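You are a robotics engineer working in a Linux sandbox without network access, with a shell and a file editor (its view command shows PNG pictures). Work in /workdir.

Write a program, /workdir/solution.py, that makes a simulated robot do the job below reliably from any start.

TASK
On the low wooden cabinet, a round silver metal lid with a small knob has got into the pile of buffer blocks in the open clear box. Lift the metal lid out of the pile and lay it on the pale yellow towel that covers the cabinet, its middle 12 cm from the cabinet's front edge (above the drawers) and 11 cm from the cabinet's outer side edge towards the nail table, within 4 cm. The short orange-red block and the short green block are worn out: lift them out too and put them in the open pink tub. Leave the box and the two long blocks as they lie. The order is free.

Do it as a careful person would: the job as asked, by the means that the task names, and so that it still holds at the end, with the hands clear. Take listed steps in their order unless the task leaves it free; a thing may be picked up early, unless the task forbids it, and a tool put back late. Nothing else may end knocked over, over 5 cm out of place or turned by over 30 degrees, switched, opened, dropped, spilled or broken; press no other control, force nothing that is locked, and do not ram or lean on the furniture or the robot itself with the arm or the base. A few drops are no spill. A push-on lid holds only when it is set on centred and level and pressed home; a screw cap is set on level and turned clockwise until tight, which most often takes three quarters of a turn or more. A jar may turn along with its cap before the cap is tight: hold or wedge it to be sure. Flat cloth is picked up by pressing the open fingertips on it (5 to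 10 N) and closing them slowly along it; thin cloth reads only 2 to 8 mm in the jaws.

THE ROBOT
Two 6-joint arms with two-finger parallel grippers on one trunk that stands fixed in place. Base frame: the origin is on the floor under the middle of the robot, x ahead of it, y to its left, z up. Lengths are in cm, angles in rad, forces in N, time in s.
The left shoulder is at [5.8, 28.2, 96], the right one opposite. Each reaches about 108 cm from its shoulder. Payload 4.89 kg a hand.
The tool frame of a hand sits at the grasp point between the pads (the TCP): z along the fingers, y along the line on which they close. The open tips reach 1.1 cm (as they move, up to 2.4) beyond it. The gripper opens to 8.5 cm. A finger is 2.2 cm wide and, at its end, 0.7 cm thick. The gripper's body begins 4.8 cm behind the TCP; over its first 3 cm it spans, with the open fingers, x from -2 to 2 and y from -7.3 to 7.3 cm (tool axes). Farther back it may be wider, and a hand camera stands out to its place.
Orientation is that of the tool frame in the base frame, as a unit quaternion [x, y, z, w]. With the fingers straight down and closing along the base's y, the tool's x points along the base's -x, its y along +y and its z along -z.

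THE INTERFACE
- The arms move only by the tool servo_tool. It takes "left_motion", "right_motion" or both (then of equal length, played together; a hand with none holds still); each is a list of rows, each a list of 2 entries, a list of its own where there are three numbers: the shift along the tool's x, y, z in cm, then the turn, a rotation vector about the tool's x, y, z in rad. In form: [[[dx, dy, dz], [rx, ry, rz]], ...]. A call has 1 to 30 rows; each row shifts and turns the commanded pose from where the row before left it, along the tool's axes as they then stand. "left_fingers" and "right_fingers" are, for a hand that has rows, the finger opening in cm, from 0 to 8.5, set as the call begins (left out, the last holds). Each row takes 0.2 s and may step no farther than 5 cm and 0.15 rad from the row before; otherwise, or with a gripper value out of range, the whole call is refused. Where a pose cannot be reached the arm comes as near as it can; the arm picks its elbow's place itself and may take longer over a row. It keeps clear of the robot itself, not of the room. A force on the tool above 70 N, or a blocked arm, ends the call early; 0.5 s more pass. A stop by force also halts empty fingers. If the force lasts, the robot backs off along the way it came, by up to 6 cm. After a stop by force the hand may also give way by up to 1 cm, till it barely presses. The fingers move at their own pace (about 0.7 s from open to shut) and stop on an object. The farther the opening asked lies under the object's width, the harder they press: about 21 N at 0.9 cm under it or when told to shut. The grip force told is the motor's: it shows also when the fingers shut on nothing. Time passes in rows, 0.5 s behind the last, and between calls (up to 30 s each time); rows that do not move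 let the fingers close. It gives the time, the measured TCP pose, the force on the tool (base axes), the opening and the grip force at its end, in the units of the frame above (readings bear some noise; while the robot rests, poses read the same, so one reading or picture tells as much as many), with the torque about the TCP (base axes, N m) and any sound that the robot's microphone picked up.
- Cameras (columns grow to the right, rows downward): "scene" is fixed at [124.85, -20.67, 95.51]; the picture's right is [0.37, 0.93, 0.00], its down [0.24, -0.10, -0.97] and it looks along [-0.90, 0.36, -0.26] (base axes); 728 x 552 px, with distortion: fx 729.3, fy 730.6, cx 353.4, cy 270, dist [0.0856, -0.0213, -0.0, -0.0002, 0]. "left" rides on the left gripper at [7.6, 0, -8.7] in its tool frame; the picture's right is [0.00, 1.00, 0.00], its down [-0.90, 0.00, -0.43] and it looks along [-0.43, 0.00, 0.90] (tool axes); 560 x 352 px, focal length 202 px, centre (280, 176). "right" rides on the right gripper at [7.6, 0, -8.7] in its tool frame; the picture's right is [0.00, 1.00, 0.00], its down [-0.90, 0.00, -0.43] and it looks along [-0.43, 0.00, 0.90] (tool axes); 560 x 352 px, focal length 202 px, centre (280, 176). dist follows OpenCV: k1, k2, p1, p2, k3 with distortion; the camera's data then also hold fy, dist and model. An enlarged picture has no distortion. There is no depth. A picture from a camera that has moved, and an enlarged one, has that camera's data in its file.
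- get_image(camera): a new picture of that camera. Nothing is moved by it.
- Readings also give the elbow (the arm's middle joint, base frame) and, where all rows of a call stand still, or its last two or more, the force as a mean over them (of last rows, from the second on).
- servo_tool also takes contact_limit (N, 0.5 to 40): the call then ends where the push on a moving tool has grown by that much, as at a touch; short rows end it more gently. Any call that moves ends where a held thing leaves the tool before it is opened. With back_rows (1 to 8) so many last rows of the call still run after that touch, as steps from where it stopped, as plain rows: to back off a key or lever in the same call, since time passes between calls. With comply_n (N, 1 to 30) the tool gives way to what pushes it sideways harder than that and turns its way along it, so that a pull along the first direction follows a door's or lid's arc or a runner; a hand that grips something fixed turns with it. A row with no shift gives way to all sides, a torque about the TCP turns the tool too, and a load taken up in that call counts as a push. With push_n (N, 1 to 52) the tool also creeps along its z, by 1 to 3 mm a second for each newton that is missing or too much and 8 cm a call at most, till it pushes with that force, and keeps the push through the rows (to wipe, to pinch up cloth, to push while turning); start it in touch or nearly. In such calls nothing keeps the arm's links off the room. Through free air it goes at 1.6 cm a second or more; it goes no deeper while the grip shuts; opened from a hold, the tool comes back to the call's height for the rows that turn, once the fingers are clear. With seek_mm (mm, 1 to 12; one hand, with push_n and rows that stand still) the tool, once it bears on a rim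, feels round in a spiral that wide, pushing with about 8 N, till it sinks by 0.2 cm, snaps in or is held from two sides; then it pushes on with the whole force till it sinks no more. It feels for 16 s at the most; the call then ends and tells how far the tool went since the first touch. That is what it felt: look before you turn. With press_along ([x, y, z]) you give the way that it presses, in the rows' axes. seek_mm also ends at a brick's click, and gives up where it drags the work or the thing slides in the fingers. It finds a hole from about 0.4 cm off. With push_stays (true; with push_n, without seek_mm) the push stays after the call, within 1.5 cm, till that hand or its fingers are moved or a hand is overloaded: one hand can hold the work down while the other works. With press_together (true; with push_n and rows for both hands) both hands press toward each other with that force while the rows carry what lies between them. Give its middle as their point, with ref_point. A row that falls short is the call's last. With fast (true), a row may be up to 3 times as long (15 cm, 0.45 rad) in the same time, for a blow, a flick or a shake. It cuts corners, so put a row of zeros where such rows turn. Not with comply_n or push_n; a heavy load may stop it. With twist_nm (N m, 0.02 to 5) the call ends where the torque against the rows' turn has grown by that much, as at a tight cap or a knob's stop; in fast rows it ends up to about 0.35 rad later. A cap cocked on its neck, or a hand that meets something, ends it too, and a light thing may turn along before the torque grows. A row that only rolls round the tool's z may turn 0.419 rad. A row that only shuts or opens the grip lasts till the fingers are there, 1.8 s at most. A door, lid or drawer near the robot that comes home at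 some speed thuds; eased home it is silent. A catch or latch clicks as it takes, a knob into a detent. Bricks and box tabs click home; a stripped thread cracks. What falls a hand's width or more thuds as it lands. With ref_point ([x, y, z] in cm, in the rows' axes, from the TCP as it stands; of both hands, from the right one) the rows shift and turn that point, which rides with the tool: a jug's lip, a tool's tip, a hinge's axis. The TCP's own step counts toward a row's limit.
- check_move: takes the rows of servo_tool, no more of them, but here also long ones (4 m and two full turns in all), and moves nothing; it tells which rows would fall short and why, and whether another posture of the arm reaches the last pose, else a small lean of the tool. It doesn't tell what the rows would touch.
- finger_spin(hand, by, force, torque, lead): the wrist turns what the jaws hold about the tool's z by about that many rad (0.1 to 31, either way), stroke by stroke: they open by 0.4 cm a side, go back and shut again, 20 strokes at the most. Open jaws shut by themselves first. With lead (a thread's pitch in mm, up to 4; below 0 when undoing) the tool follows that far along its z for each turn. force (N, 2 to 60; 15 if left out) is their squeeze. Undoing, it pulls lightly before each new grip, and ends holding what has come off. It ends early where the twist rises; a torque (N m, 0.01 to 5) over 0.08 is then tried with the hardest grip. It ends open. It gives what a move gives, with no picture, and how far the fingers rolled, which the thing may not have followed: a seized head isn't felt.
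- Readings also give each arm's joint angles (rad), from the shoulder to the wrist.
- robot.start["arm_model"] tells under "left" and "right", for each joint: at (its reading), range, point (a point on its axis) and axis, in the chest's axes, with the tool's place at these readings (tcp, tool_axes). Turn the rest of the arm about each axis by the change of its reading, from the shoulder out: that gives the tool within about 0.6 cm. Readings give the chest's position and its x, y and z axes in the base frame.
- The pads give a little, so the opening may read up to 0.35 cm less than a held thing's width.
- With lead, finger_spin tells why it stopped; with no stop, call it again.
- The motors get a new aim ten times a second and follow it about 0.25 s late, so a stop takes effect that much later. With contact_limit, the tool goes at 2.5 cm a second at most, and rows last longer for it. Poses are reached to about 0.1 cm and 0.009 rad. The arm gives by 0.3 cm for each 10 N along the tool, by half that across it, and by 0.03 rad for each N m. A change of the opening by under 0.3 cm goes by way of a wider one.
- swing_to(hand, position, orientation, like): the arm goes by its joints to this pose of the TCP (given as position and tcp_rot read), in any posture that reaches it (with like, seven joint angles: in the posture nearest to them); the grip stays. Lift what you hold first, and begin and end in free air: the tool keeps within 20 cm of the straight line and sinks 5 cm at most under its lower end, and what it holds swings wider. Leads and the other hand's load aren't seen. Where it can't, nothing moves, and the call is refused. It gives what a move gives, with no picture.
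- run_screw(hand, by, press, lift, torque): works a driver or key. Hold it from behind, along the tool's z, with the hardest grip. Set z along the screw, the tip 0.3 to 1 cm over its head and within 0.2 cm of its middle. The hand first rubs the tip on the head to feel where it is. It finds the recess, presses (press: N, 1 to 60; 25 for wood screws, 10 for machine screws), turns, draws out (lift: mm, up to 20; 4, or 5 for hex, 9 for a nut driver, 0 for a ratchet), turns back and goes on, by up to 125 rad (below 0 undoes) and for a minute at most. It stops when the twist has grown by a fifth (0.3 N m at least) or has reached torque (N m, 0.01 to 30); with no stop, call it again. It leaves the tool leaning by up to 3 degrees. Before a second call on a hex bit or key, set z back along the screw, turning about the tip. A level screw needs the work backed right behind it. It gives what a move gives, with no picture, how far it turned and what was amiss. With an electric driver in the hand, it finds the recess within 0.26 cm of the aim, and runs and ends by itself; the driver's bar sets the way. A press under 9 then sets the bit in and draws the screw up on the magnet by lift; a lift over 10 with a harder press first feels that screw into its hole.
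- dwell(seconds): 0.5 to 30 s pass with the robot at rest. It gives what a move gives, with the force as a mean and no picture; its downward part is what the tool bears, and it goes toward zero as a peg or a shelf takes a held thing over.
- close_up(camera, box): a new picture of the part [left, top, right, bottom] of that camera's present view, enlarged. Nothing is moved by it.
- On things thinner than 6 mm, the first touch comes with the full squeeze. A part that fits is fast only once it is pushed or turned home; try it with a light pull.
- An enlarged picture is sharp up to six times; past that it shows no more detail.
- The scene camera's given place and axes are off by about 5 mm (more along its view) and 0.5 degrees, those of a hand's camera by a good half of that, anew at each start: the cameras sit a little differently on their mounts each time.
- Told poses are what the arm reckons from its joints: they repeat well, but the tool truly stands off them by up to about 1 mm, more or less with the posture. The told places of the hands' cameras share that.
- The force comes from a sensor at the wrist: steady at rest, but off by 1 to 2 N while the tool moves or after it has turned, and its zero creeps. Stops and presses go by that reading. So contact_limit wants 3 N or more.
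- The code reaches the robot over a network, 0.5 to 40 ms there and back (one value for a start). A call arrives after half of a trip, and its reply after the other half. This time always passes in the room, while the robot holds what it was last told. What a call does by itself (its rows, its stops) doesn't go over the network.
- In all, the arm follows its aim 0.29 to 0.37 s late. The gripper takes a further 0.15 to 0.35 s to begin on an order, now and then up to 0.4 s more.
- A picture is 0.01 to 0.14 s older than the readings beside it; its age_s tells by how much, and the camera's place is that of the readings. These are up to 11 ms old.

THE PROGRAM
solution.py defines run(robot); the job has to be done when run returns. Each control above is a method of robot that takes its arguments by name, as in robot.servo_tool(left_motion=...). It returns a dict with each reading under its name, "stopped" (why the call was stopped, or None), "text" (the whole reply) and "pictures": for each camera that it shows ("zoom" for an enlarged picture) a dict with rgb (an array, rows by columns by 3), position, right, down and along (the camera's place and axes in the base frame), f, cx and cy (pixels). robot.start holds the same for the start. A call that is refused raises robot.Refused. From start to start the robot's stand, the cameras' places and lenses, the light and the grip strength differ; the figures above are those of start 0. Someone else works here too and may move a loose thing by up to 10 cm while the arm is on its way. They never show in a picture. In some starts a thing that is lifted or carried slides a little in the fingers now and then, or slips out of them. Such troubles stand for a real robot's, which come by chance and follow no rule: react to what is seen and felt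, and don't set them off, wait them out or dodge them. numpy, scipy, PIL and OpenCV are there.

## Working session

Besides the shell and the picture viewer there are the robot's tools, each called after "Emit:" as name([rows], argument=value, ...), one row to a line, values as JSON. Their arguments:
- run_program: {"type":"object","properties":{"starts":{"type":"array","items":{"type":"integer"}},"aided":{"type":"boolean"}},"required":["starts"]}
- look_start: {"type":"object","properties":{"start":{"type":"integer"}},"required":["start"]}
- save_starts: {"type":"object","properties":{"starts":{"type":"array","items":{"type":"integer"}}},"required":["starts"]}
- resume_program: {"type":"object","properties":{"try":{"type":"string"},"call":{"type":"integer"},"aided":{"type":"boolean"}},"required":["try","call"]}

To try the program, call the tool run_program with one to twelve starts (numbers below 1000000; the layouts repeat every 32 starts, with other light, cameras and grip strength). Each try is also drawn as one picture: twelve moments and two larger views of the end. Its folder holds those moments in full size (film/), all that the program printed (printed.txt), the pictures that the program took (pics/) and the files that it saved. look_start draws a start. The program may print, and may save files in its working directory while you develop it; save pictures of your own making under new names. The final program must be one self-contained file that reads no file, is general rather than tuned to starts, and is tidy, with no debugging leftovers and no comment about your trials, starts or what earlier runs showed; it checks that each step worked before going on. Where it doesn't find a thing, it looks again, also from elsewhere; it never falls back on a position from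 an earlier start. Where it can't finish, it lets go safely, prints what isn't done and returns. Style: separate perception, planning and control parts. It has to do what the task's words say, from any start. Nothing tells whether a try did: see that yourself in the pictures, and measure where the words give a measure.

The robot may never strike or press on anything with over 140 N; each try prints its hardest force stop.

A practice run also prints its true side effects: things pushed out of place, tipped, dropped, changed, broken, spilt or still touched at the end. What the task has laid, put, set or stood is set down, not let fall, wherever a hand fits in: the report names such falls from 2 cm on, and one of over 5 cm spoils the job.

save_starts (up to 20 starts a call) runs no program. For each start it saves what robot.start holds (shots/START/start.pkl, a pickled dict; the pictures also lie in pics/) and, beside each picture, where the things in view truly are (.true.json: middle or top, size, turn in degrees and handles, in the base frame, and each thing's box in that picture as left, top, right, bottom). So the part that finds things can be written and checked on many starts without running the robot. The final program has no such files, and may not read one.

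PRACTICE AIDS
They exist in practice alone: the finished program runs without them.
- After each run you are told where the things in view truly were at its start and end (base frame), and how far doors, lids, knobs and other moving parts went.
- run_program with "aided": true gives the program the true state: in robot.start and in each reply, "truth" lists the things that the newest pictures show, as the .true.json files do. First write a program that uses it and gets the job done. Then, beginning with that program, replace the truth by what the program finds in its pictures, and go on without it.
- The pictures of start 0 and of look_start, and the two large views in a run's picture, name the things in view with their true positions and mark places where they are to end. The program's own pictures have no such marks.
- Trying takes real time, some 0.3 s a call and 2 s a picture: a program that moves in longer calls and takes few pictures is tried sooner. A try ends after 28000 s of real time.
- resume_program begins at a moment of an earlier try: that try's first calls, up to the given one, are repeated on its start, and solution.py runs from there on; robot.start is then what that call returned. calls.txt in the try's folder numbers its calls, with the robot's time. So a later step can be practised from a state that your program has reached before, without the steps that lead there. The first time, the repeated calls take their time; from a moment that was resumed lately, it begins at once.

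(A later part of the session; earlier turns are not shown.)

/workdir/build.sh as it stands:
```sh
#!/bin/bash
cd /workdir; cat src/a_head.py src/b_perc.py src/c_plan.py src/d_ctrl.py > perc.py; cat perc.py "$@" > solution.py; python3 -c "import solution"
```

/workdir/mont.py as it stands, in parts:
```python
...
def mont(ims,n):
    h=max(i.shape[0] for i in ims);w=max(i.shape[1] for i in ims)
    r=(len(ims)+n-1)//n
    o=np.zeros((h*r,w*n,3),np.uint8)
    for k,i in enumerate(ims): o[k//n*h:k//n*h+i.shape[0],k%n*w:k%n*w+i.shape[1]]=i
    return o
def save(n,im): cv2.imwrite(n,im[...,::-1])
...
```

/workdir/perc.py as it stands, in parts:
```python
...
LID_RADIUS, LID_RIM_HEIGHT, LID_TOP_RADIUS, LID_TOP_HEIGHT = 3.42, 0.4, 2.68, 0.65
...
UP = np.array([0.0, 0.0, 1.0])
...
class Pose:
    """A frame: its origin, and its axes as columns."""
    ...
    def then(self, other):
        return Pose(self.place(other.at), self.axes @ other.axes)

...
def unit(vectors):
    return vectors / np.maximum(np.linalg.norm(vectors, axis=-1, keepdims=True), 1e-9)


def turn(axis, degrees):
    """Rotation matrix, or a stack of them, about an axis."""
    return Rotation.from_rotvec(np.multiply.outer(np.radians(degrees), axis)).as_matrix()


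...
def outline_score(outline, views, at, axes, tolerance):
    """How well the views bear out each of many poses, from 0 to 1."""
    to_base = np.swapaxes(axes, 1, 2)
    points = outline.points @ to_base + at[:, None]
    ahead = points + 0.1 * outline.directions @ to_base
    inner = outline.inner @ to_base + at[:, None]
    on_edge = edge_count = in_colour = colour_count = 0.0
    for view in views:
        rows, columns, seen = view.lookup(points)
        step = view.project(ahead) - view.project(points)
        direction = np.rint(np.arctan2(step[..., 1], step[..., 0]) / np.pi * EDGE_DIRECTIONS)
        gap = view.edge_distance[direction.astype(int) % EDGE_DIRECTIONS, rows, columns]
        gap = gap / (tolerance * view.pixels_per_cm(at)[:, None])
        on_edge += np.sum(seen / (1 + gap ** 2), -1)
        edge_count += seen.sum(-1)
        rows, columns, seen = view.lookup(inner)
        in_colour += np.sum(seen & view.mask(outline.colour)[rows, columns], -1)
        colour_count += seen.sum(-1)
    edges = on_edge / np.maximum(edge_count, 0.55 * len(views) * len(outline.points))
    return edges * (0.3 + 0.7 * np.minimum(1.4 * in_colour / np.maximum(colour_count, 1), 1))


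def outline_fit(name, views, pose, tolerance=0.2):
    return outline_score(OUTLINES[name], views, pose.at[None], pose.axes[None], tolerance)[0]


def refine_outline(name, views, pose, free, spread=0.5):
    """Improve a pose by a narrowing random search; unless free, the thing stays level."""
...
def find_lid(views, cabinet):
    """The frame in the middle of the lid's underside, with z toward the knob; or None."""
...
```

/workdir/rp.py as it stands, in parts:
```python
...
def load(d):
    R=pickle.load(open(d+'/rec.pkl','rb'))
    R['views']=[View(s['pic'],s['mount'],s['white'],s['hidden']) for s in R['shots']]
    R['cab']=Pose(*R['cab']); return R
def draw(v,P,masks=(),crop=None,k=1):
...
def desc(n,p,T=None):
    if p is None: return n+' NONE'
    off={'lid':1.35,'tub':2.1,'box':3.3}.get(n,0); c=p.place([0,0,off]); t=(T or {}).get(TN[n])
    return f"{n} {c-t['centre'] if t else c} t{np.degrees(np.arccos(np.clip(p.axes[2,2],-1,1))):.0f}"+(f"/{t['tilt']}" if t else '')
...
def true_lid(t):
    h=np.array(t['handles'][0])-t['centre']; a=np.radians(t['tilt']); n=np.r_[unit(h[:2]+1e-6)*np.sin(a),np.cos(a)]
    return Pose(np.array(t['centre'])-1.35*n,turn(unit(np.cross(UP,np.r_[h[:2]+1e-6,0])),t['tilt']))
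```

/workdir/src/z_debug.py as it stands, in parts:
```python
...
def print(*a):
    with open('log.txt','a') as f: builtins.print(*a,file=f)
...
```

```bash
cd /workdir && cat src/d_ctrl.py
```

```text
# ======================================================================================
# Control
# ======================================================================================

STILL = [[0.0, 0.0, 0.0], [0.0, 0.0, 0.0]]
MOST_ROWS = 30
MOST_TURN = 0.13


class Arm:
    """Moves one hand through poses given in the base frame."""

    def __init__(self, robot, side):
        self.robot, self.side, self.reading = robot, side, robot.start

    @property
    def pose(self):
        return Pose(np.array(self.reading[f"{self.side}_position"], float),
                    Rotation.from_quat(self.reading[f"{self.side}_tcp_rot"]).as_matrix())

    @property
    def opening(self):
        return self.reading[f"{self.side}_grip_width"]

    def rows(self, poses, step, most_turn=MOST_TURN):
        """Rows along straight lines through the poses; the wrist never takes the far way round."""
        rows, last = [], self.pose
        for goal in poses:
            start, first, final = last, hand_angles(last.axes), hand_angles(goal.axes)
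            swing = np.radians(abs(final[0] - first[0]) + np.hypot(*(final - first)[1:]))
            count = int(np.ceil(max(np.linalg.norm(goal.at - start.at) / step, swing / most_turn, 1)))
            for share in np.arange(1, count + 1) / count:
                pose = Pose(start.at + share * (goal.at - start.at),
                            hand_axes(*(first + share * (final - first))))
                row = last.inverse().then(pose)
                rows.append([row.at.tolist(), Rotation.from_matrix(row.axes).as_rotvec().tolist()])
                last = pose
        return rows

    def servo(self, rows, opening=None, **options):
        """Play rows; whether they ran to their end."""
        if opening is not None:
            options[f"{self.side}_fingers"] = float(opening)
        for first in range(0, len(rows), MOST_ROWS):
            motion = {f"{self.side}_motion": rows[first:first + MOST_ROWS]}
            self.reading = self.robot.servo_tool(**motion, **options)
            if self.reading["stopped"]:
                return False
        return True

    def move(self, *poses, step=3.5, opening=None):
        """Go through free air; whether the hand got there."""
        self.servo(self.rows(poses, step) + [STILL] * 2, opening)
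        return np.linalg.norm(self.pose.at - poses[-1].at) < 0.6

    def feel(self, pose, step):
        """Go slowly toward a pose and stop at a touch; whether there was one."""
        return not self.servo(self.rows([pose], step), contact_limit=4.0)

    def set_fingers(self, opening):
        self.servo([STILL] * 3, opening)

    def can_reach(self, *poses):
        reply = self.robot.check_move(**{f"{self.side}_motion": self.rows(poses, 15.0, 0.6)})
        return "fall short" not in reply["text"]


class Eye:
    """Takes views with the camera on an arm's hand."""

    def __init__(self, robot, arm):
        self.robot, self.arm = robot, arm
        self.mount, self.white = np.zeros(6), None
        self.lens = View(robot.start["pictures"][arm.side], self.mount, None, [])
        self.lens_tool = arm.pose

    def picture(self, at, radius):
        """The whole picture, or the part of it that shows a ball about a point, enlarged."""
        if at is None:
            return self.robot.get_image(camera=self.arm.side)["pictures"][self.arm.side]
        point, size = self.lens_tool.place(self.arm.pose.local(at)), self.lens.size
        half = size * np.clip(radius * self.lens.pixels_per_cm(point) / size[1], 0.1, 0.5)
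        middle = np.clip(self.lens.project(point), half, size - half)
        box = np.rint(np.r_[middle - half, middle + half]).astype(int).tolist()
        return self.robot.close_up(camera=self.arm.side, box=box)["pictures"]["zoom"]

    def look(self, at=None, radius=None, load=None):
        """A view of the room, past the fingers and their load."""
        hidden = [middle + CUBE * size for middle, size in hand_boxes(self.arm.opening)[:-1]]
        hidden += [load.points] if load else []
        return View(self.picture(at, radius), self.mount, self.white,
                    [self.arm.pose.place(points) for points in hidden])

    def look_at_load(self, load):
        return View(self.picture(self.arm.pose.place(load.pose.at), 7), self.mount, self.white, [])


# ======================================================================================
# The job
# ======================================================================================

LEFT_HAND_REST = np.array([45.0, 45.0, 104.0])
LOOKOUT_HEIGHT = 98.0
# Pairs of places before the robot from which the hand searches for the cabinet.
LOOKOUTS = (((58, -20), (58, 4)), ((72, 4), (72, -20)), ((48, -45), (48, -22)), ((45, 0), (45, 20)))
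# Hand angles, distance from the towel and sideways shift of the calibrating views.
CALIBRATION_VIEWS = (((0, 0, 0), 19, (0, 0)), ((0, 0, 0), 26, (-5, 16)), ((0, -22, 0), 19, (0, 0)),
                     ((0, 0, -32), 20, (0, 0)), ((-80, 32, 0), 20, (0, 0)), ((-100, 0, 0), 22, (-8, 0)))
# Places of the TCP in the cabinet's frame, and the hand's yaw: the usual round and two others.
SURVEYS = ((((-3, -10, 29), 0), ((-5, 13, 28), 0), ((2, 6, 25), -90)),
           (((-10, 6, 24), -90), ((3, -10, 25), -90), ((-9, -6, 26), -45), ((2, 2, 27), 0)),
           (((-8, 2, 22), 0), ((0, 10, 22), -45), ((0, -12, 24), -45)))
TUB_LOOKOUTS = ((-2, -8, 0), (-2, 6, 0), (8, -2, 0))
CARRYING_STEP = 2.0
MOST_ATTEMPTS = 6


class Stuck(Exception):
    """The job cannot go on."""


class Setback(Exception):
    """A step did not work; it may after a new look."""


class Job:
    def __init__(self, robot):
        self.arm, self.other_arm = Arm(robot, "right"), Arm(robot, "left")
        self.eye = Eye(robot, self.arm)
        self.scene, self.views, self.load, self.fallen = {}, {}, None, set()

    def remaining(self):
        return [name for name in TO_MOVE if not is_done(name, self.scene)]

    def work(self):
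        self.park_other_arm()
        self.survey(self.locate_cabinet(self.calibrate_camera(*self.search_towel())))
        attempts = dict.fromkeys(TO_MOVE, 0)
        while True:
            # What has merely fallen into its place is taken up and set down properly.
            names = [name for name in TO_MOVE if name in self.remaining() or name in self.fallen]
            names = [name for name in names if attempts[name] < MOST_ATTEMPTS
                     and name in self.scene and (name == "lid" or "tub" in self.scene)]
            if not names:
                return
            name = min(names, key=lambda name: attempts[name] // 2)
            attempts[name] += 1
            try:
                self.pick_up(name)
                self.deliver()
            except Setback as setback:
                print(f"{LABELS[name]}: {setback}")
            self.withdraw()
            self.survey()

    # ---- Looking ----------------------------------------------------------------------

    def park_other_arm(self):
        pose = self.other_arm.pose
        if not self.other_arm.move(pose.at_height(LEFT_HAND_REST[2]), Pose(LEFT_HAND_REST, pose.axes)):
            raise Stuck("the left hand could not be moved out of the way")

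    def search_towel(self):
        """The towel's middle, and a bare spot on it."""
        self.arm.move(self.arm.pose.at_height(LOOKOUT_HEIGHT), opening=FULL_OPENING)
        for places in LOOKOUTS:
            views = []
            for place in places:
                self.arm.move(Pose(np.r_[place, LOOKOUT_HEIGHT], FINGERS_DOWN))
                views.append(self.eye.look())
            towel = find_towel(views)
            if towel is not None:
                middle, views[0].white = towel
                self.eye.white = views[0].white
                return middle, barest_spot(views[0], middle)
        raise Stuck("the towel on the cabinet was not found")

    def calibrate_camera(self, middle, spot):
        """Find how the camera sits on the hand; gives the towel's middle at its true height."""
        for farther in (0, 4):
            views = []
            for angles, distance, shift in CALIBRATION_VIEWS:
                aim = Pose(spot + np.r_[shift, 0], hand_axes(*angles))
                self.arm.move(Pose(aim.place([-3, 0, -distance - farther]), aim.axes))
                views.append(self.eye.look(spot, 14))
            result = calibrate(views, spot)
            if result is not None:
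                self.eye.mount, height = result
                return np.r_[middle[:2], height]
        raise Stuck("the hand camera could not be calibrated on the towel")

    def look_round(self, frame, stations):
        views = []
        for place, yaw in stations:
            self.arm.move(frame.then(Pose(np.array(place, float), hand_axes(yaw))), opening=FULL_OPENING)
            below = self.arm.pose.place([2, 0, place[2]])
            views.append(self.eye.look(frame.place([-4, 0, 0]) if yaw == 0 else below, 20))
        return views

    def locate_cabinet(self, near):
        """Find the cabinet's top by its edges; gives the views that showed it."""
        for stations in SURVEYS:
            views = self.look_round(Pose(near, np.eye(3)), stations)
            cabinet = find_cabinet(views, near)
            if cabinet is not None:
                self.scene["cabinet"] = cabinet
                return views
        raise Stuck("the cabinet's edges were not found")

    def survey(self, views=None):
        """Find all things anew, looking from elsewhere for those that do not show."""
        cabinet, found, self.views = self.scene["cabinet"], {}, {}
        for stations in SURVEYS:
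            views = views or self.look_round(cabinet, stations)
            for name in THINGS:
                pose = None if name in found else find_thing(name, views, cabinet)
                if pose is not None:
                    found[name], self.views[name] = pose, views
            if all(name in found for name in THINGS if name not in ("yellow", "grey")):
                break
            views = None
        self.scene = {"cabinet": cabinet, **found}
        if "box" not in found and self.remaining():
            raise Stuck("the clear box was not found")

    def check_tub(self):
        """With a load in hand, look whether the tub is still in its place; note where it is now."""
        cabinet, start = self.scene["cabinet"], self.arm.pose
        view = self.eye.look(load=self.load)
        tub = find_vessel("tub", [view], cabinet)
        if "tub" not in self.scene or (tub and tub_is_at(self.scene["tub"], tub, view)):
            return True
        for place in TUB_LOOKOUTS:
            if tub is None:
                self.carry(Pose(cabinet.place(place), FINGERS_DOWN).at_height(start.at[2] + 2))
                tub = find_vessel("tub", [self.eye.look(load=self.load)], cabinet)
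        if tub is None:
            raise Setback("the pink tub is no longer to be seen")
        self.scene = with_tub_at(tub, self.scene)
        return False

    # ---- Handling ---------------------------------------------------------------------

    def check_hold(self):
        if self.arm.opening < self.load.width - 0.9:
            self.fallen.add(self.load.name)
            self.load = None
            raise Setback("it slipped out of the fingers")

    def carry(self, pose, step=CARRYING_STEP):
        arrived = self.arm.move(pose, step=step)
        self.check_hold()
        if not arrived:
            raise Setback("the hand was held up on its way")

    def first_in_reach(self, plans, way_in):
        """The first plan that the arm can reach by its way in, or None."""
        beyond_reach = []
        for plan in plans:
            if any(abs(plan.tool.axes - axes).max() < 0.2 for axes in beyond_reach):
                continue
            if self.arm.can_reach(way_in(plan), plan.tool):
                return plan
            beyond_reach.append(plan.tool.axes)
        return None

    def pick_up(self, name):
        """Grip a thing and lift it clear."""
        seen, height = self.scene[name], clear_height(self.scene)
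        plan = self.first_in_reach(plan_grips(name, self.scene),
                                   lambda plan: stand_off(plan.tool, height))
        if plan is None:
            raise Setback("there is no free grip on it")
        ready = stand_off(plan.tool, height)
        if not self.arm.move(ready.shifted(3 * UP), ready, opening=plan.opening):
            raise Setback("the hand was held up on its way")
        pose = confirm(name, seen, self.views[name], self.eye.look(seen.at, 6.5))
        if pose is None:
            raise Setback("it is no longer where it was seen")
        grip = pose.then(seen.inverse()).then(plan.tool)
        self.arm.move(stand_off(grip, height))
        if self.arm.feel(grip, 0.5) and np.linalg.norm(self.arm.pose.at - grip.at) > 0.5:
            raise Setback("the fingers met something on their way to it")
        self.arm.set_fingers(0)
        if not -0.6 < self.arm.opening - plan.width < 0.3:
            self.arm.set_fingers(min(max(plan.opening, self.arm.opening + 1), FULL_OPENING))
            raise Setback("the fingers did not close on it alone")
        self.load = load_after_grip(name, pose, self.arm.pose, self.arm.opening)
        del self.scene[name]
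        self.carry(self.arm.pose.at_height(self.carrying_height(self.arm.pose.axes)), step=1.2)

    def carrying_height(self, axes):
        return clear_height(self.scene) + max(self.load.hang(axes), 3.0)

    def carry_near(self, spots):
        """Carry the load to where the camera sees the best of the spots past it.

        Gives the plan for letting go there.
        """
        height = self.carrying_height(self.arm.pose.axes)
        if self.arm.pose.at[2] < height - 0.5:
            self.carry(self.arm.pose.at_height(height))

        def near(plan):
            above = plan.tool.at_height(max(height, self.carrying_height(plan.tool.axes)))
            return above.shifted(-5 * above.axes[:, 0] * [1, 1, 0])

        plan = self.first_in_reach(plan_releases(self.load, spots, self.scene), near)
        if plan is None:
            raise Setback("there is no free place for it")
        self.carry(near(plan))
        return plan

    def deliver(self):
        """Carry the load to where it belongs and set it down."""
        for _ in range(MOST_ATTEMPTS):
            plan = self.carry_near(goal_spots(self.load.name, self.scene))
            if self.check_tub() and self.set_down(plan):
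                return
        raise Setback("it could not be brought to rest at its place")

    def has_slid(self):
        """Look whether the load has moved in the fingers, and note how it sits now."""
        load = self.load
        pose = find_slide(load.name, load.pose, load.pinch, self.eye.look_at_load(load),
                          self.arm.pose)
        if pose is not None:
            print(f"{LABELS[load.name]}: it has slid in the fingers")
            self.load = Load(load.name, pose, load.width)
        return pose is not None

    def set_down(self, plan):
        """Lower the load till it rests and let go; False if it has slid and needs a new plan."""
        self.carry(plan.tool.at_height(self.arm.pose.at[2]))
        met = self.arm.feel(plan.tool.shifted(3.0 * UP), 0.5)
        self.check_hold()
        if self.has_slid():
            return False
        # The towel lies loose, so nothing is pushed down on it.
        press = 0.7 if is_over(plan.tool.at, "tub", self.scene) else -0.1
        met = (met or self.arm.feel(plan.tool.shifted(0.9 * UP), 0.4)
               or self.arm.feel(plan.tool.shifted(-press * UP), 0.15))
        self.check_hold()
        if met and self.arm.pose.at[2] > plan.tool.at[2] + 1.6:
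            raise Setback("it met something on its way down")
        self.let_go(plan.opening)
        return True

    def let_go(self, opening):
        self.arm.set_fingers(opening)
        self.fallen.discard(self.load.name)
        self.load = None

    def put_aside(self):
        """Set any load down on a free part of the towel, or failing that where it is."""
        for _ in range(3):
            if self.load:
                with suppress(Setback):
                    self.set_down(self.carry_near(spare_spots(self.scene, self.arm.pose.at)))
        if self.load:
            rest = self.scene["cabinet"].at[2] + self.load.hang(self.arm.pose.axes)
            self.arm.feel(self.arm.pose.at_height(rest), 0.3)
            self.let_go(min(self.arm.opening + 1.3, FULL_OPENING))

    def withdraw(self):
        """Set down whatever is still held, and take the hand up out of everything."""
        self.put_aside()
        if "cabinet" in self.scene and self.arm.pose.at[2] < self.scene["cabinet"].at[2] + 17:
            out = stand_off(self.arm.pose, clear_height(self.scene) - 2)
            high = out.at_height(max(out.at[2], self.scene["cabinet"].at[2] + 18))
            self.arm.move(out, high, step=CARRYING_STEP)


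def run(robot):
    job = Job(robot)
    for step in (job.work, job.withdraw):
        try:
            step()
        except (Stuck, robot.Refused) as trouble:
            print(f"cannot go on: {trouble}")
    for name in job.remaining():
        place = "at its place on the towel" if name == "lid" else "in the pink tub"
        print(f"not done: {LABELS[name]} was not seen {place}")
    if not job.remaining():
        print("done: the lid lies at its place on the towel and both short blocks are in the tub")
```

```bash
cd /workdir && cat src/z_debug.py src/z_drop.py lg2.py lg.sh rp.py; sed -n 180,205p src/b_perc.py
```

```text
# ---------------- practice harness (never part of the final program) ----------------
import builtins, pickle, time, traceback
def print(*a):
    with open('log.txt','a') as f: builtins.print(*a,file=f)
np.set_printoptions(precision=2,suppress=True,linewidth=200)
TN={'lid':'plug','tub':'pink tub','box':'clear tool box',**{c:c+' buffer block' for c in BLOCK_SIZE}}
class Spy:
    def __init__(s,r): s.r=r; s.start=r.start; s.Refused=r.Refused; s.T={}; s.shots=[]; s.last=r.start; s.n=0; s.job=None; s.surveys=[]
    def __getattr__(s,n):
        def f(**k):
            o=getattr(s.r,n)(**k); s.n+=1
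            if o.get('pictures'):
                for t in o.get('truth') or []: s.T[t['name']]=t
            if n=='servo_tool':
                s.last=o; ex=[l[:110] for l in o['text'].split('\n') if not l.startswith(('left','right','chest','time'))]
                print(f"  #{s.n} t={o['time_s']}",o['right_position'],hand_angles(Rotation.from_quat(o['right_tcp_rot']).as_matrix()).round(),o['right_contact_force'],o['right_grip_width'],'feel' if 'contact_limit' in k else '',*ex)
            if n=='check_move' and 'every' not in o['text']: print('  #check',o['text'][:150])
            return o
        return f
def err(spy,n,p):
    t=spy.T.get(TN.get(n)); off={'lid':1.35,'tub':2.1,'box':3.3}.get(n,0)
    return f"{n} {p.place([0,0,off])} t{np.degrees(np.arccos(np.clip(p.axes[2,2],-1,1))):.0f}"+(f" err {p.place([0,0,off])-t['centre']} t{t['tilt']}" if t else '')
_run=run
def run(robot):
    spy=Spy(robot)
    def wrap(cls,name,after):
        old=getattr(cls,name)
        def new(self,*a,**k):
            o=old(self,*a,**k); after(self,o,*a); return o
        setattr(cls,name,new)
    def rec(v): return dict(rgb=v.rgb.astype(np.uint8),position=v.told.at,right=v.told.axes[:,0],down=v.told.axes[:,1],along=v.told.axes[:,2],f=v.focal,cx=v.centre[0],cy=v.centre[1])
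    def looked(e,v,*a):
        v.index=len(spy.shots); spy.shots.append(dict(pic=rec(v),mount=e.mount,white=e.white,hidden=v.hidden,truth=dict(spy.T),who=traceback.extract_stack()[-3].name,call=spy.n))
    wrap(Eye,'look',looked)
    def lal(e,v,load): looked(e,v); spy.shots[-1]['load']=(load.name,load.pose.at,load.pose.axes,load.width)
    wrap(Eye,'look_at_load',lal)
    wrap(Job,'has_slid',lambda j,o: print('HELD',o,err(spy,j.load.name,j.arm.pose.then(j.load.pose))))
    wrap(Job,'look_round',lambda j,vs,*a: spy.surveys.append([v.index for v in vs]))
    def sv(j,o,*a):
        spy.cab=(j.scene['cabinet'].at,j.scene['cabinet'].axes)
        print('SURVEY goal',lid_goal(j.scene['cabinet']),'missing',[n for n in THINGS if n not in j.scene],' | '.join(err(spy,n,p) for n,p in j.scene.items() if n in ('lid','green','orange','tub')))
    wrap(Job,'survey',sv)
    wrap(Job,'first_in_reach',lambda j,p,pl,w: print('PLAN',1 if p else 0,p and (p.tool.at,hand_angles(p.tool.axes).round(),float(p.width),float(p.opening),round(float(p.merit),2))))
    wrap(Job,'check_tub',lambda j,o: print('TUB',o))
    g=globals(); oc=g['confirm']
    def conf(n,*a):
        p=oc(n,*a); print('CONFIRM',p and err(spy,n,p)); return p
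    g['confirm']=conf
    if 'inject' in g: g['inject'](spy)
    t0=time.process_time()
    try: _run(spy)
    except Exception: print(traceback.format_exc()); raise
    finally:
        print('cpu',round(time.process_time()-t0,1)); pickle.dump(dict(shots=spy.shots,surveys=spy.surveys,cab=spy.__dict__.get('cab')),open('rec.pkl','wb'))


def inject(spy):
    rng=np.random.default_rng(int(abs(sum(spy.start['pictures']['scene']['position']))*100))
    todo={n:int(rng.integers(1,3)) if n=='lid' else 1 for n in TO_MOVE}; state={}
    pick=Job.pick_up
    def pick_up(j,name):
        state.clear(); state['job']=j
        if todo[name]: state['skip']=int(rng.random()<0.6)
        return pick(j,name)
    Job.pick_up=pick_up
    servo=Arm.servo
    def new(arm,rows,opening=None,**k):
        j=state.get('job')
        if j and j.load and 'skip' in state and len(rows)>4:
            state['skip']-=1
            if state['skip']<0:
                del state['skip']; todo[j.load.name]-=1
                n=int(rng.integers(2,len(rows)-2)); print('INJECT drop',j.load.name,n,'of',len(rows))
                kick=[[[0,0,0],(rng.normal(size=3)*0.05).clip(-.08,.08).tolist()]]*(3 if n>3 else 0)
                servo(arm,rows[:n]+kick); servo(arm,[STILL]*3,min(arm.opening+1.5,8.5)); servo(arm,[[[0,0,-1.5],[0,0,0]]]*3); servo(arm,[STILL]*3,0)
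                return False
        return servo(arm,rows,opening,**k)
    Arm.servo=new
import sys,re
for d in sys.argv[1:]:
    print('==',d); last=None
    for l in open(d+'/log.txt'):
        l=l.rstrip()
        if l.startswith('  #check'): print('X',end=''); continue
        if l.startswith('  #'):
            n=l.split()[0]; continue
        if l.startswith(('TUB True','cpu','HELD False')) or re.match('CONFIRM [lgo]',l) or 'slipped' in l: continue
        if l.startswith('SURVEY'):
            m=re.search(r'missing (\[.*?\])',l).group(1); parts=[]
            for p in re.findall(r'(\w+) \[([^\]]*)\] t(\d+)(?: err \[([^\]]*)\] t(\d+))?',l):
                v=[round(float(x)) for x in p[1].split()]; e=max([abs(float(x)) for x in p[3].split()] or [0])
                if p[0]!='tub' or e>0.5: parts.append(f"{p[0][:3]} {v[0]},{v[1]},{v[2]} t{p[2]}"+(f" ERR{e:.1f} t{p[4]}" if e>0.5 or (p[4] and min(abs(int(p[2])-int(p[4])),abs(180-int(p[2])-int(p[4])) if p[0]!='lid' else 99)>8) else ''))
            l='S '+(m if m!='[]' else '')+' | '.join(parts)
        if l.startswith('PLAN'):
            x=re.findall(r'-?\d+\.?\d*',l); l=f"P{x[0]} "+(' '.join(str(round(float(a))) for a in x[1:7])+f" o{float(x[8]):.1f}" if len(x)>1 else 'None')
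        if l.startswith('S') and l==last: l='S same'
        elif l.startswith('S'): last=l
        print(('\n'+n+' ' if l.startswith('S') else '')+l[:150],end='; ')
    print()
#!/bin/bash
# unusual lines of logs
for d in "$@"; do echo "== $d"; grep -v -e '^  #' -e '^PLAN [1-9]' -e 'missing \[\]' -e '^CONFIRM [lgo]' -e 'TUB True' -e '^done' -e '^cpu' $d/log.txt | cut -c1-220; done
import pickle,sys,time,glob
from perc import *
from mont import mont,save
np.set_printoptions(precision=2,suppress=True,linewidth=190)
TN={'lid':'plug','tub':'pink tub','box':'clear tool box',**{c:c+' buffer block' for c in BLOCK_SIZE}}
def load(d):
    R=pickle.load(open(d+'/rec.pkl','rb'))
    R['views']=[View(s['pic'],s['mount'],s['white'],s['hidden']) for s in R['shots']]
    R['cab']=Pose(*R['cab']); return R
def draw(v,P,masks=(),crop=None,k=1):
    im=v.rgb.astype(np.uint8).copy()
    im=cv2.resize(im,None,fx=k,fy=k,interpolation=cv2.INTER_CUBIC)
    for m in masks:
        cs,_=cv2.findContours(cv2.resize(np.uint8(v.mask(m)),None,fx=k,fy=k,interpolation=cv2.INTER_NEAREST),cv2.RETR_LIST,cv2.CHAIN_APPROX_NONE); cv2.drawContours(im,cs,-1,(255,255,255),1)
    pr=lambda p:np.rint((v.project(p)+.5)*k-.5).astype(int)
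    for n,p in P.items():
        if p is None: continue
        n=n.rstrip('_')
        if n in OUTLINES:
            pts=OUTLINES[n].points
            if n=='lid': pts=np.r_[pts,OUTLINES['knob'].points]
            for u in pr(p.place(pts)): cv2.circle(im,tuple(u.tolist()),1,(0,255,255),-1)
        else:
            u=pr(p.place(CUBE*BLOCK_SIZE[n]))
            for i in range(8):
                for j in (1,2,4):
                    if not i&j: cv2.line(im,tuple(u[i].tolist()),tuple(u[i|j].tolist()),(0,0,255),1)
    if crop is not None:
        c=pr(crop[0]); h=crop[1]; im=cv2.copyMakeBorder(im,h,h,h,h,0); c=np.clip(c,0,[im.shape[1]-2*h,im.shape[0]-2*h]); im=im[c[1]:c[1]+2*h,c[0]:c[0]+2*h]
    return im
def desc(n,p,T=None):
    if p is None: return n+' NONE'
    off={'lid':1.35,'tub':2.1,'box':3.3}.get(n,0); c=p.place([0,0,off]); t=(T or {}).get(TN[n])
    return f"{n} {c-t['centre'] if t else c} t{np.degrees(np.arccos(np.clip(p.axes[2,2],-1,1))):.0f}"+(f"/{t['tilt']}" if t else '')
_s=pickle.load(open('shots/0/start.pkl','rb')); _p=_s['pictures']['right']
CAM=Pose(np.array(_s['right_position'],float),Rotation.from_quat(_s['right_tcp_rot']).as_matrix()).inverse().then(View(_p,np.zeros(6),None,[]).told)
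def tool_of(v): return v.told.then(CAM.inverse())
def true_lid(t):
    h=np.array(t['handles'][0])-t['centre']; a=np.radians(t['tilt']); n=np.r_[unit(h[:2]+1e-6)*np.sin(a),np.cos(a)]
    return Pose(np.array(t['centre'])-1.35*n,turn(unit(np.cross(UP,np.r_[h[:2]+1e-6,0])),t['tilt']))
        if likeness[u, v] > 0.7 and 0 < u < 2 * search and 0 < v < 2 * search:
            peak = [(a - c) / (2 * (a + c - 2 * b) - 1e-9)
                    for a, b, c in (likeness[u - 1:u + 2, v], likeness[u, v - 1:v + 2])]
            cells.append([[i, j, 0], [i + u + peak[0] - search, j + v + peak[1] - search, 0]])
    points = middle + np.reshape(cells, (-1, 2, 3)) / PLAN_PIXELS_PER_CM - [half, half, 0]
    return first.project(points[:, 0]), second.project(points[:, 1])


def calibrate(views, spot):
    """The camera's mount and the towel's height that make shifted and leaning views agree.

    Gives None if the views do not settle them.
    """
    matches = [(view, *match_weave(views[0], view, spot)) for view in views[1:]]
    if min(len(pixels) for _, pixels, _ in matches) < 6:
        return None

    def gaps(values):
        for view in views:
            view.remount(values[:6])
        z = spot[2] + values[6]
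        return np.concatenate([(view.project(views[0].on_level(a, z)) - b).ravel()
                               for view, a, b in matches])

    fit = least_squares(gaps, np.zeros(7), loss="soft_l1", x_scale=[1, 1, 1, 0.03, 0.03, 0.03, 1])
    sound = np.median(abs(fit.fun)) < 1.0 and np.linalg.norm(fit.x[:3]) < 2.0
```

```bash
cd /workdir && ls runs | tail -12; python3 lg2.py runs/011_start2 runs/011_start59 | cut -c1-220
```

```text
010_start2
010_start3
010_start5
010_start59
011_start0
011_start2
011_start3
011_start5
011_start59
011_start6
011_start7
011_start8
== runs/011_start2

#23 S lid 70,19,66 t37 | gre 60,18,64 t0 | ora 60,14,63 t0; P1 70 17 68 -59 37 1 o3.7; P1 65 -12 63 0 0 0 o3.4; INJECT drop lid 4 of 17; 
#42 S lid 68,23,64 t76 ERR8.4 t86 | gre 60,18,64 t0 | ora 60,14,63 t0; P0 None; the metal lid: there is no free grip on it; 
#48 S lid 70,15,64 t81 | gre 60,18,64 t0 | ora 60,14,63 t0; P1 60 18 66 -87 0 0 o3.7; P1 61 0 66 -90 0 0 o3.3; INJECT drop green 10 of 14; 
#66 S lid 72,23,65 t76 ERR7.9 t85 | gre 60,-2,61 t90 | ora 60,14,63 t0; P0 None; the green block: there is no free grip on it; 
#72 S lid 72,23,64 t75 ERR8.1 t85 | gre 60,-2,61 t90 | ora 60,14,63 t0; P1 60 14 66 -90 0 0 o4.1; INJECT drop orange 3 of 9; 
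#89 S lid 72,23,65 t75 ERR7.9 t85 | gre 60,-2,61 t90 | ora 61,14,63 t0; P1 61 14 66 -86 0 0 o4.1; P1 61 4 66 -89 0 0 o3.7; 
#112 S lid 67,21,64 t103 ERR6.6 t85 | gre 60,-2,61 t90 | ora 61,4,63 t0; P1 67 19 65 -91 43 -1 o3.7; the metal lid: the fingers met something on their way to it; 
#124 S lid 70,14,64 t82 | gre 60,-2,61 t90 | ora 61,4,63 t0; XXXP1 70 15 65 -83 -7 -1 o3.7; XXP1 65 -14 64 90 -60 0 o3.4; INJECT drop lid 22 of 33; 
#147 S lid 68,21,63 t104 ERR26.4 t46 | gre 60,-2,61 t90 | ora 62,4,63 t0; P0 None; the green block: there is no free grip on it; 
#153 S lid 68,21,63 t104 ERR26.3 t46 | gre 60,-2,61 t90 | ora 62,4,63 t0; P0 None; the green block: there is no free grip on it; 
#159 S same; P0 None; the metal lid: there is no free grip on it; 
#165 S same; P0 None; the metal lid: there is no free grip on it; 
#171 S same; P0 None; the green block: there is no free grip on it; 
#177 S same; P0 None; the green block: there is no free grip on it; 
#183 S lid 65,22,63 t104 ERR26.5 t46 | gre 60,-2,61 t90 | ora 62,4,63 t0; not done: the metal lid was not seen at its place on the towel; 
== runs/011_start59

#23 S lid 70,9,66 t36 | gre 60,8,64 t0 | ora 60,4,63 t0; P1 70 7 68 -58 36 1 o3.7; P1 65 -22 64 0 0 0 o3.4; INJECT drop lid 4 of 17; 
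#42 S lid 69,3,64 t72 | gre 60,8,64 t0 | ora 60,4,63 t0; P1 69 4 66 -92 -12 0 o3.7; P1 66 -22 63 0 0 60 o3.3; INJECT drop lid 8 of 23; 
#60 S lid 67,13,64 t75 ERR22.5 t47 | gre 60,8,63 t0 | ora 60,4,63 t0; P1 60 8 66 -87 0 0 o3.7; P1 61 -10 66 -90 0 0 o3.3; INJECT drop green 9 of 14; 
#78 S lid 67,13,64 t76 ERR22.7 t46 | gre 57,-6,61 t90 | ora 60,4,63 t0; P0 None; the green block: there is no free grip on it; 
#84 S lid 68,13,64 t76 ERR22.6 t46 | gre 57,-6,61 t90 | ora 60,4,63 t0; P1 60 4 66 -90 0 0 o4.1; P1 61 -10 66 -90 0 0 o3.7; INJECT drop orange 9 of 12; 
#102 S lid 69,13,64 t75 ERR22.6 t46 | gre 57,-6,61 t90 | ora 62,-10,62 t90; P1 62 -11 64 -118 0 0 o3.3; P1 61 -11 64 -90 0 0 o3.7; 
#125 S lid 68,13,64 t75 ERR22.7 t46 | gre 57,-6,61 t90 | ora 61,-10,62 t90; P0 None; the metal lid: there is no free grip on it; 
#131 S lid 60,12,68 t77 ERR21.3 t46 | gre 57,-6,61 t90 | ora 61,-10,62 t90; P1 60 14 69 -85 -32 -3 o3.7; CONFIRM None; the metal lid: it is no longer where it was seen; 
#141 S lid 67,13,64 t76 ERR22.5 t46 | gre 57,-6,61 t90 | ora 61,-10,62 t90; P0 None; the green block: there is no free grip on it; 
#147 S lid 69,11,64 t104 ERR20.6 t46 | gre 57,-6,61 t90 | ora 61,-10,62 t90; P0 None; the green block: there is no free grip on it; 
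#153 S lid 55,9,67 t99 ERR18.7 t46 | gre 57,-6,61 t90 | ora 61,-10,62 t90; P1 54 9 68 0 0 -36 o8.5; the metal lid: the fingers did not close on it alone; 
#167 S lid 69,13,64 t75 ERR22.5 t46 | gre 57,-6,61 t90 | ora 61,-10,62 t90; P0 None; the metal lid: there is no free grip on it; 
#173 S lid 69,13,64 t76 ERR22.6 t46 | gre 57,-6,61 t90 | ora 61,-10,62 t90; P0 None; the green block: there is no free grip on it; 
#179 S lid 68,13,64 t75 ERR22.6 t46 | gre 57,-6,61 t90 | ora 61,-10,62 t90; P0 None; the green block: there is no free grip on it; 
#185 S lid 72,12,65 t74 ERR22.0 t46 | gre 57,-6,61 t90 | ora 61,-10,62 t90; not done: the metal lid was not seen at its place on the towel; 
```

```bash
cd /workdir && cat t9.py; cat > t10.py <<'E'
from rp import *
ims=[]
for d,si in (('runs/011_start59',2),('runs/011_start2',1),('runs/011_start2',-1)):
    R=load(d); idx=R['surveys'][si]; vs=[R['views'][i] for i in idx]; T=R['shots'][idx[-1]]['truth']
    p=find_lid(vs,R['cab']); t=true_lid(T['plug']); t2=refine_outline('lid',vs,t,True)
    print(d,si,desc('lid',p,T),[round(outline_fit(n,vs,q),2) for q in (p,t2) for n in ('lid','knob')],desc('lid',t2,T))
    ims+=[draw(v,{'lid':p,'lid_':t2}) for v in vs[:3]]
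save(mont(ims,3),'v/a.png') if False else None
import mont as M, inspect; print(inspect.getsource(M))
h=[np.hstack(ims[i:i+3]) for i in range(0,9,3)]
cv2.imwrite('v/a.png',np.vstack(h)[...,::-1])
E
python3 t10.py
```

```text
from rp import *
from multiprocessing import Pool
def one(a):
    s,ks=a; R=load(f'runs/010_start{s}'); o=[]
    for k in ks:
        vs=[R['views'][i] for i in R['surveys'][k]]; T=R['shots'][R['surveys'][k][-1]]['truth']; t0=time.process_time(); f=find_lid(vs,R['cab'])
        n=len(places_showing("lid", vs, over_cabinet(R['cab'], np.arange(0, 8, 0.9)), 15000))
        o.append(f"{s} {k} {n} {desc('lid',f,T)} "+' '.join(f"{outline_fit(n,vs,f):.2f}" for n in ('lid','knob') if f)+f" {time.process_time()-t0:.1f}s")
    return '\n'.join(o)
with Pool(2) as P:
    for o in P.imap(one,((2,(1,2,3,6,7)),(59,(1,2,3,4,8)),(5,(0,1,)),(0,(1,)),(1,(1,2)),(3,(1,)))): print(o)
R=load('runs/010_start5'); vs=[R['views'][i] for i in R['surveys'][6]]; T=R['shots'][R['surveys'][6][-1]]['truth']
print([desc(n,find_thing(n,vs,R['cab']),T) for n in THINGS])
runs/011_start59 2 lid [-1.17 22.47  0.6 ] t75/47 [np.float64(0.5), np.float64(0.5), np.float64(0.47), np.float64(0.47)] lid [-0.17 -0.04 -0.14] t47/47
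runs/011_start2 1 lid [-1.95  8.42  0.16] t76/86 [np.float64(0.67), np.float64(0.29), np.float64(0.71), np.float64(0.43)] lid [ 0.23 -0.02 -0.16] t82/86
runs/011_start2 -1 lid [-4.3  26.47  0.05] t104/46 [np.float64(0.68), np.float64(0.08), np.float64(0.51), np.float64(0.41)] lid [ 0.19 -0.09 -0.26] t43/46
import pickle,sys,numpy as np,cv2
def mont(ims,n):
    h=max(i.shape[0] for i in ims);w=max(i.shape[1] for i in ims)
    r=(len(ims)+n-1)//n
    o=np.zeros((h*r,w*n,3),np.uint8)
    for k,i in enumerate(ims): o[k//n*h:k//n*h+i.shape[0],k%n*w:k%n*w+i.shape[1]]=i
    return o
def save(n,im): cv2.imwrite(n,im[...,::-1])
if __name__=='__main__':
  for c in ['scene','right','left']:
    for b in range(2):
        ims=[]
        for s in range(b*16,b*16+16):
            im=pickle.load(open(f'shots/{s}/start.pkl','rb'))['pictures'][c]['rgb'].copy()
            im=cv2.resize(im,(480,int(480*im.shape[0]/im.shape[1])),interpolation=cv2.INTER_AREA)
            cv2.putText(im,str(s),(5,20),0,0.7,(255,255,0),2);ims.append(im)
        save(f'v/m_{c}{b}.png',mont(ims,4))
```

View /workdir/v/a.png

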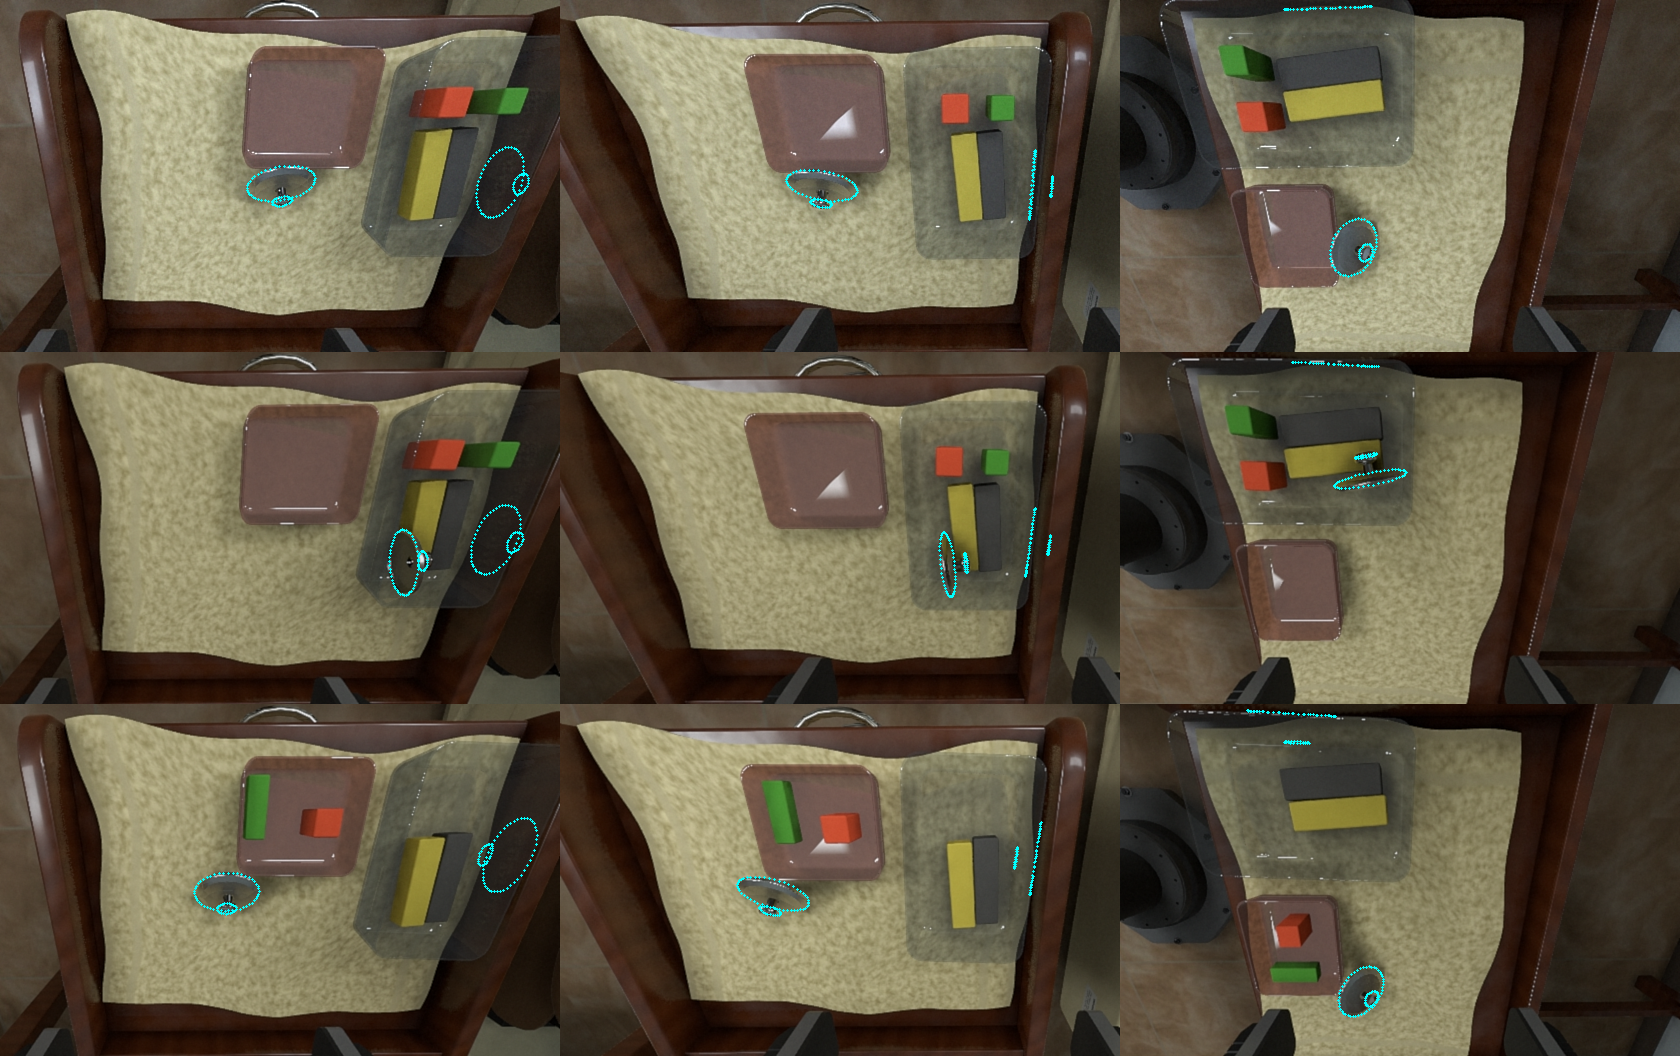

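```bash
cd /workdir && cp -r src src_bak_011 && python3 - <<'E'
import re
p='src/b_perc.py'; s=open(p).read()
old='''        on_edge += np.sum(seen / (1 + gap ** 2), -1)
        edge_count += seen.sum(-1)
'''
new='''        # A flat thing seen edge on would fit any straight edge.
        facing = abs(np.sum(unit(at - view.eye.at) * axes[:, :, 2], -1))
        weight = np.clip((facing - 0.12) / 0.2, 0, 1)
        on_edge += weight * np.sum(seen / (1 + gap ** 2), -1)
        edge_count += weight * seen.sum(-1)
'''
assert old in s; s=s.replace(old,new); open(p,'w').write(s)
E
./build.sh src/z_debug.py
cat > t11.py <<'E'
from rp import *
from multiprocessing import Pool
import perc
def cands(views,cabinet):
    out=[]; old=perc.likely_poses
    def lp(*a,**k):
        r=old(*a,**k); out.extend(r); return r
    perc.likely_poses=lp
    try: f=perc.find_lid(views,cabinet)
    finally: perc.likely_poses=old
    res=[]
    for rim in out:
        fl=rim.then(Pose(2*LID_RIM_HEIGHT*UP,turn([1,0,0],180)))
        res.append((rim,outline_fit('lid',views,rim)+0.3*max(outline_fit('knob',views,p) for p in (rim,fl))))
    return f,res
def one(d):
    R=load(d); o=[]; seen=[]
    for k,idx in enumerate(R['surveys']):
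        vs=[R['views'][i] for i in idx]; T=R['shots'][idx[-1]]['truth']; c=np.array(T['plug']['centre'])
        key=np.r_[c,len(idx)*10,vs[0].eye.at]
        if any(abs(key-s).max()<1.5 for s in seen): continue
        seen.append(key); t0=time.process_time(); f,res=cands(vs,R['cab'])
        good=[s for p,s in res if np.linalg.norm(p.at-c)<2.2]; bad=[s for p,s in res if np.linalg.norm(p.at-c)>=3]
        o.append(f"{d[5:]} {k} n{len(idx)} {c.round()} {desc('lid',f,T)} true {max(good,default=0):.2f} ({len(good)}) false {max(bad,default=0):.2f} {time.process_time()-t0:.1f}s")
    return '\n'.join(o)
if __name__=='__main__':
  with Pool(2) as P:
    for o in P.imap(one,sys.argv[1:]): print(o,flush=True)
E
OMP_NUM_THREADS=1 OPENBLAS_NUM_THREADS=1 python3 t11.py runs/010_* runs/011_*
```

```text
010_start0 0 n3 [70. 14. 66.] lid [ 0.13 -0.06  0.13] t37/37 true 1.08 (19) false 0.53 2.0s
010_start0 1 n3 [70.  1. 61.] lid [ 0.05 -0.06  0.24] t178/180 true 0.90 (19) false 0.00 2.4s
010_start0 6 n4 [70.  1. 61.] lid [0.03 0.05 0.21] t179/180 true 0.89 (19) false 0.00 4.8s
010_start0 11 n3 [69.  1. 61.] lid [-0.07 -0.05  0.3 ] t166/165 true 0.91 (18) false 0.54 1.9s
010_start0 12 n3 [69.  1. 61.] lid [ 0.07 -0.12  0.2 ] t159/165 true 0.84 (15) false 0.64 1.8s
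010_start1 0 n3 [65. 14. 66.] lid [ 0.02 -0.12  0.22] t37/37 true 1.09 (19) false 0.00 2.1s
010_start1 1 n3 [66.  1. 61.] lid [ 0.02 -0.16  0.02] t3/0 true 1.06 (20) false 0.00 2.2s
010_start1 2 n3 [ 65. -15.  61.] lid [ 0.04 -0.08 -0.05] t2/0 true 1.10 (14) false 0.52 2.5s
010_start1 7 n3 [ 60. -17.  61.] lid [-0.03 -0.14 -0.09] t1/0 true 1.07 (17) false 0.50 2.3s
010_start2 0 n3 [70. 18. 66.] lid [0.16 0.04 0.26] t36/37 true 1.09 (18) false 0.63 2.4s
010_start2 1 n3 [70. 13. 64.] lid [ 0.22 -0.17 -0.32] t63/66 true 0.92 (16) false 0.56 1.9s
010_start2 2 n4 [70. 13. 64.] lid [ 0.4  -0.21 -0.18] t56/66 true 0.70 (17) false 0.00 2.4s
010_start3 0 n3 [65. 18. 66.] lid [0.14 0.02 0.18] t36/37 true 1.09 (19) false 0.62 2.2s
010_start3 1 n3 [65. 18. 64.] lid [ 0.1   0.01 -0.05] t1/0 true 1.03 (18) false 0.00 2.1s
010_start3 2 n3 [65.  2. 61.] lid [ 0.09 -0.03 -0.01] t3/0 true 1.02 (19) false 0.00 1.8s
010_start3 5 n3 [ 60. -12.  61.] lid [ 0.12 -0.05 -0.07] t1/0 true 1.03 (20) false 0.00 2.0s
010_start5 0 n3 [75. 14. 66.] lid [0.04 0.14 0.21] t37/37 true 1.08 (19) false 0.61 3.0s
010_start5 1 n3 [75.  9. 66.] lid [-0.08  0.15  0.27] t37/35 true 0.92 (14) false 0.57 2.9s
010_start5 2 n3 [ 74. -16.  61.] lid [ 0.01  0.16 -0.06] t1/0 true 1.05 (12) false 0.53 2.7s
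010_start5 7 n3 [ 70. -17.  61.] lid [-0.01  0.05 -0.09] t1/0 true 1.03 (16) false 0.51 2.1s
010_start59 0 n3 [70.  8. 66.] lid [-0.05 -0.06  0.27] t37/37 true 1.09 (16) false 0.65 2.6s
010_start59 1 n3 [70.  3. 64.] lid [ 0.01 -0.19 -0.07] t68/71 true 0.93 (20) false 0.00 2.4s
011_start0 0 n3 [70. 14. 66.] lid [0.12 0.01 0.1 ] t36/37 true 1.10 (19) false 0.63 1.8s
011_start0 1 n3 [70.  0. 61.] lid [-0.02 -0.06  0.27] t178/180 true 0.89 (18) false 0.61 2.1s
011_start0 8 n3 [71. -1. 62.] lid [-0.06 -0.22  0.59] t136/141 true 0.83 (6) false 0.52 1.7s
011_start0 9 n3 [ 65. -17.  61.] lid [0.05 0.03 0.31] t177/180 true 0.88 (17) false 0.00 2.0s
011_start2 0 n3 [70. 18. 66.] lid [0.15 0.05 0.21] t37/37 true 1.06 (18) false 0.58 1.9s
011_start2 1 n3 [70. 15. 64.] lid [ 0.27 -0.04 -0.07] t82/86 true 0.81 (7) false 0.53 1.8s
011_start2 8 n3 [69. -5. 63.] lid NONE true 0.60 (4) false 0.57 1.9s
011_start3 0 n3 [65. 18. 66.] lid [0.16 0.02 0.14] t36/37 true 1.09 (19) false 0.53 2.2s
011_start3 1 n3 [65. 18. 66.] lid [ 0.11 -0.    0.08] t35/36 true 1.08 (18) false 0.65 1.9s
011_start3 2 n3 [66.  3. 61.] lid [ 0.18  0.06 -0.08] t4/0 true 1.06 (15) false 0.53 1.9s
011_start3 7 n3 [ 60. -12.  61.] lid [ 0.13  0.02 -0.01] t1/0 true 1.06 (18) false 0.47 2.6s
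011_start5 0 n3 [75. 14. 66.] lid [-0.06  0.14  0.3 ] t37/37 true 1.07 (16) false 0.61 3.6s
011_start5 1 n3 [76. 13. 66.] lid [-0.01  0.07  0.16] t35/37 true 0.98 (16) false 0.59 2.3s
011_start5 2 n3 [75.  8. 66.] lid [0.03 0.19 0.23] t46/44 true 0.95 (17) false 0.62 2.6s
011_start5 7 n3 [75. -7. 61.] lid [0.02 0.12 0.04] t2/0 true 1.00 (16) false 0.55 3.2s
011_start5 8 n3 [ 70. -17.  61.] lid [-0.    0.09 -0.08] t1/0 true 1.06 (15) false 0.58 3.5s
011_start59 0 n3 [70.  8. 66.] lid [0.01 0.02 0.17] t36/37 true 1.11 (17) false 0.64 2.2s
011_start59 1 n3 [69.  3. 64.] lid [-0.06 -0.07 -0.37] t72/70 true 0.88 (20) false 0.00 2.4s
011_start59 2 n3 [ 69. -10.  63.] lid NONE true 0.63 (12) false 0.55 2.0s
011_start6 0 n3 [70.  8. 66.] lid [-0.02 -0.06  0.23] t38/37 true 1.09 (18) false 0.59 2.8s
011_start6 1 n3 [ 72. -10.  62.] lid [-0.01 -0.22  0.27] t141/141 true 0.87 (6) false 0.53 2.4s
011_start6 2 n3 [ 65. -22.  61.] lid [-0.09  0.05  0.53] t176/180 true 0.88 (17) false 0.00 2.9s
011_start7 0 n3 [65.  8. 66.] lid [0.12 0.06 0.07] t36/37 true 1.04 (19) false 0.57 3.1s
011_start7 1 n3 [ 65. -14.  61.] lid [ 0.09  0.01 -0.08] t2/0 true 1.02 (17) false 0.49 1.9s
011_start7 2 n3 [ 60. -22.  61.] lid [ 0.14 -0.07 -0.21] t1/0 true 1.04 (15) false 0.53 2.1s
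011_start8 0 n3 [70. 14. 66.] lid [0.06 0.04 0.07] t36/37 true 1.09 (19) false 0.62 2.4s
011_start8 1 n3 [70. 14. 66.] lid [-0.07 -0.06  0.04] t38/38 true 1.10 (16) false 0.61 2.4s
011_start8 2 n3 [70. -4. 61.] lid [-0.06 -0.06 -0.06] t1/0 true 1.06 (17) false 0.56 2.3s
011_start8 7 n3 [ 65. -17.  61.] lid [-0.07 -0.02 -0.19] t1/0 true 1.08 (18) false 0.49 2.1s
```

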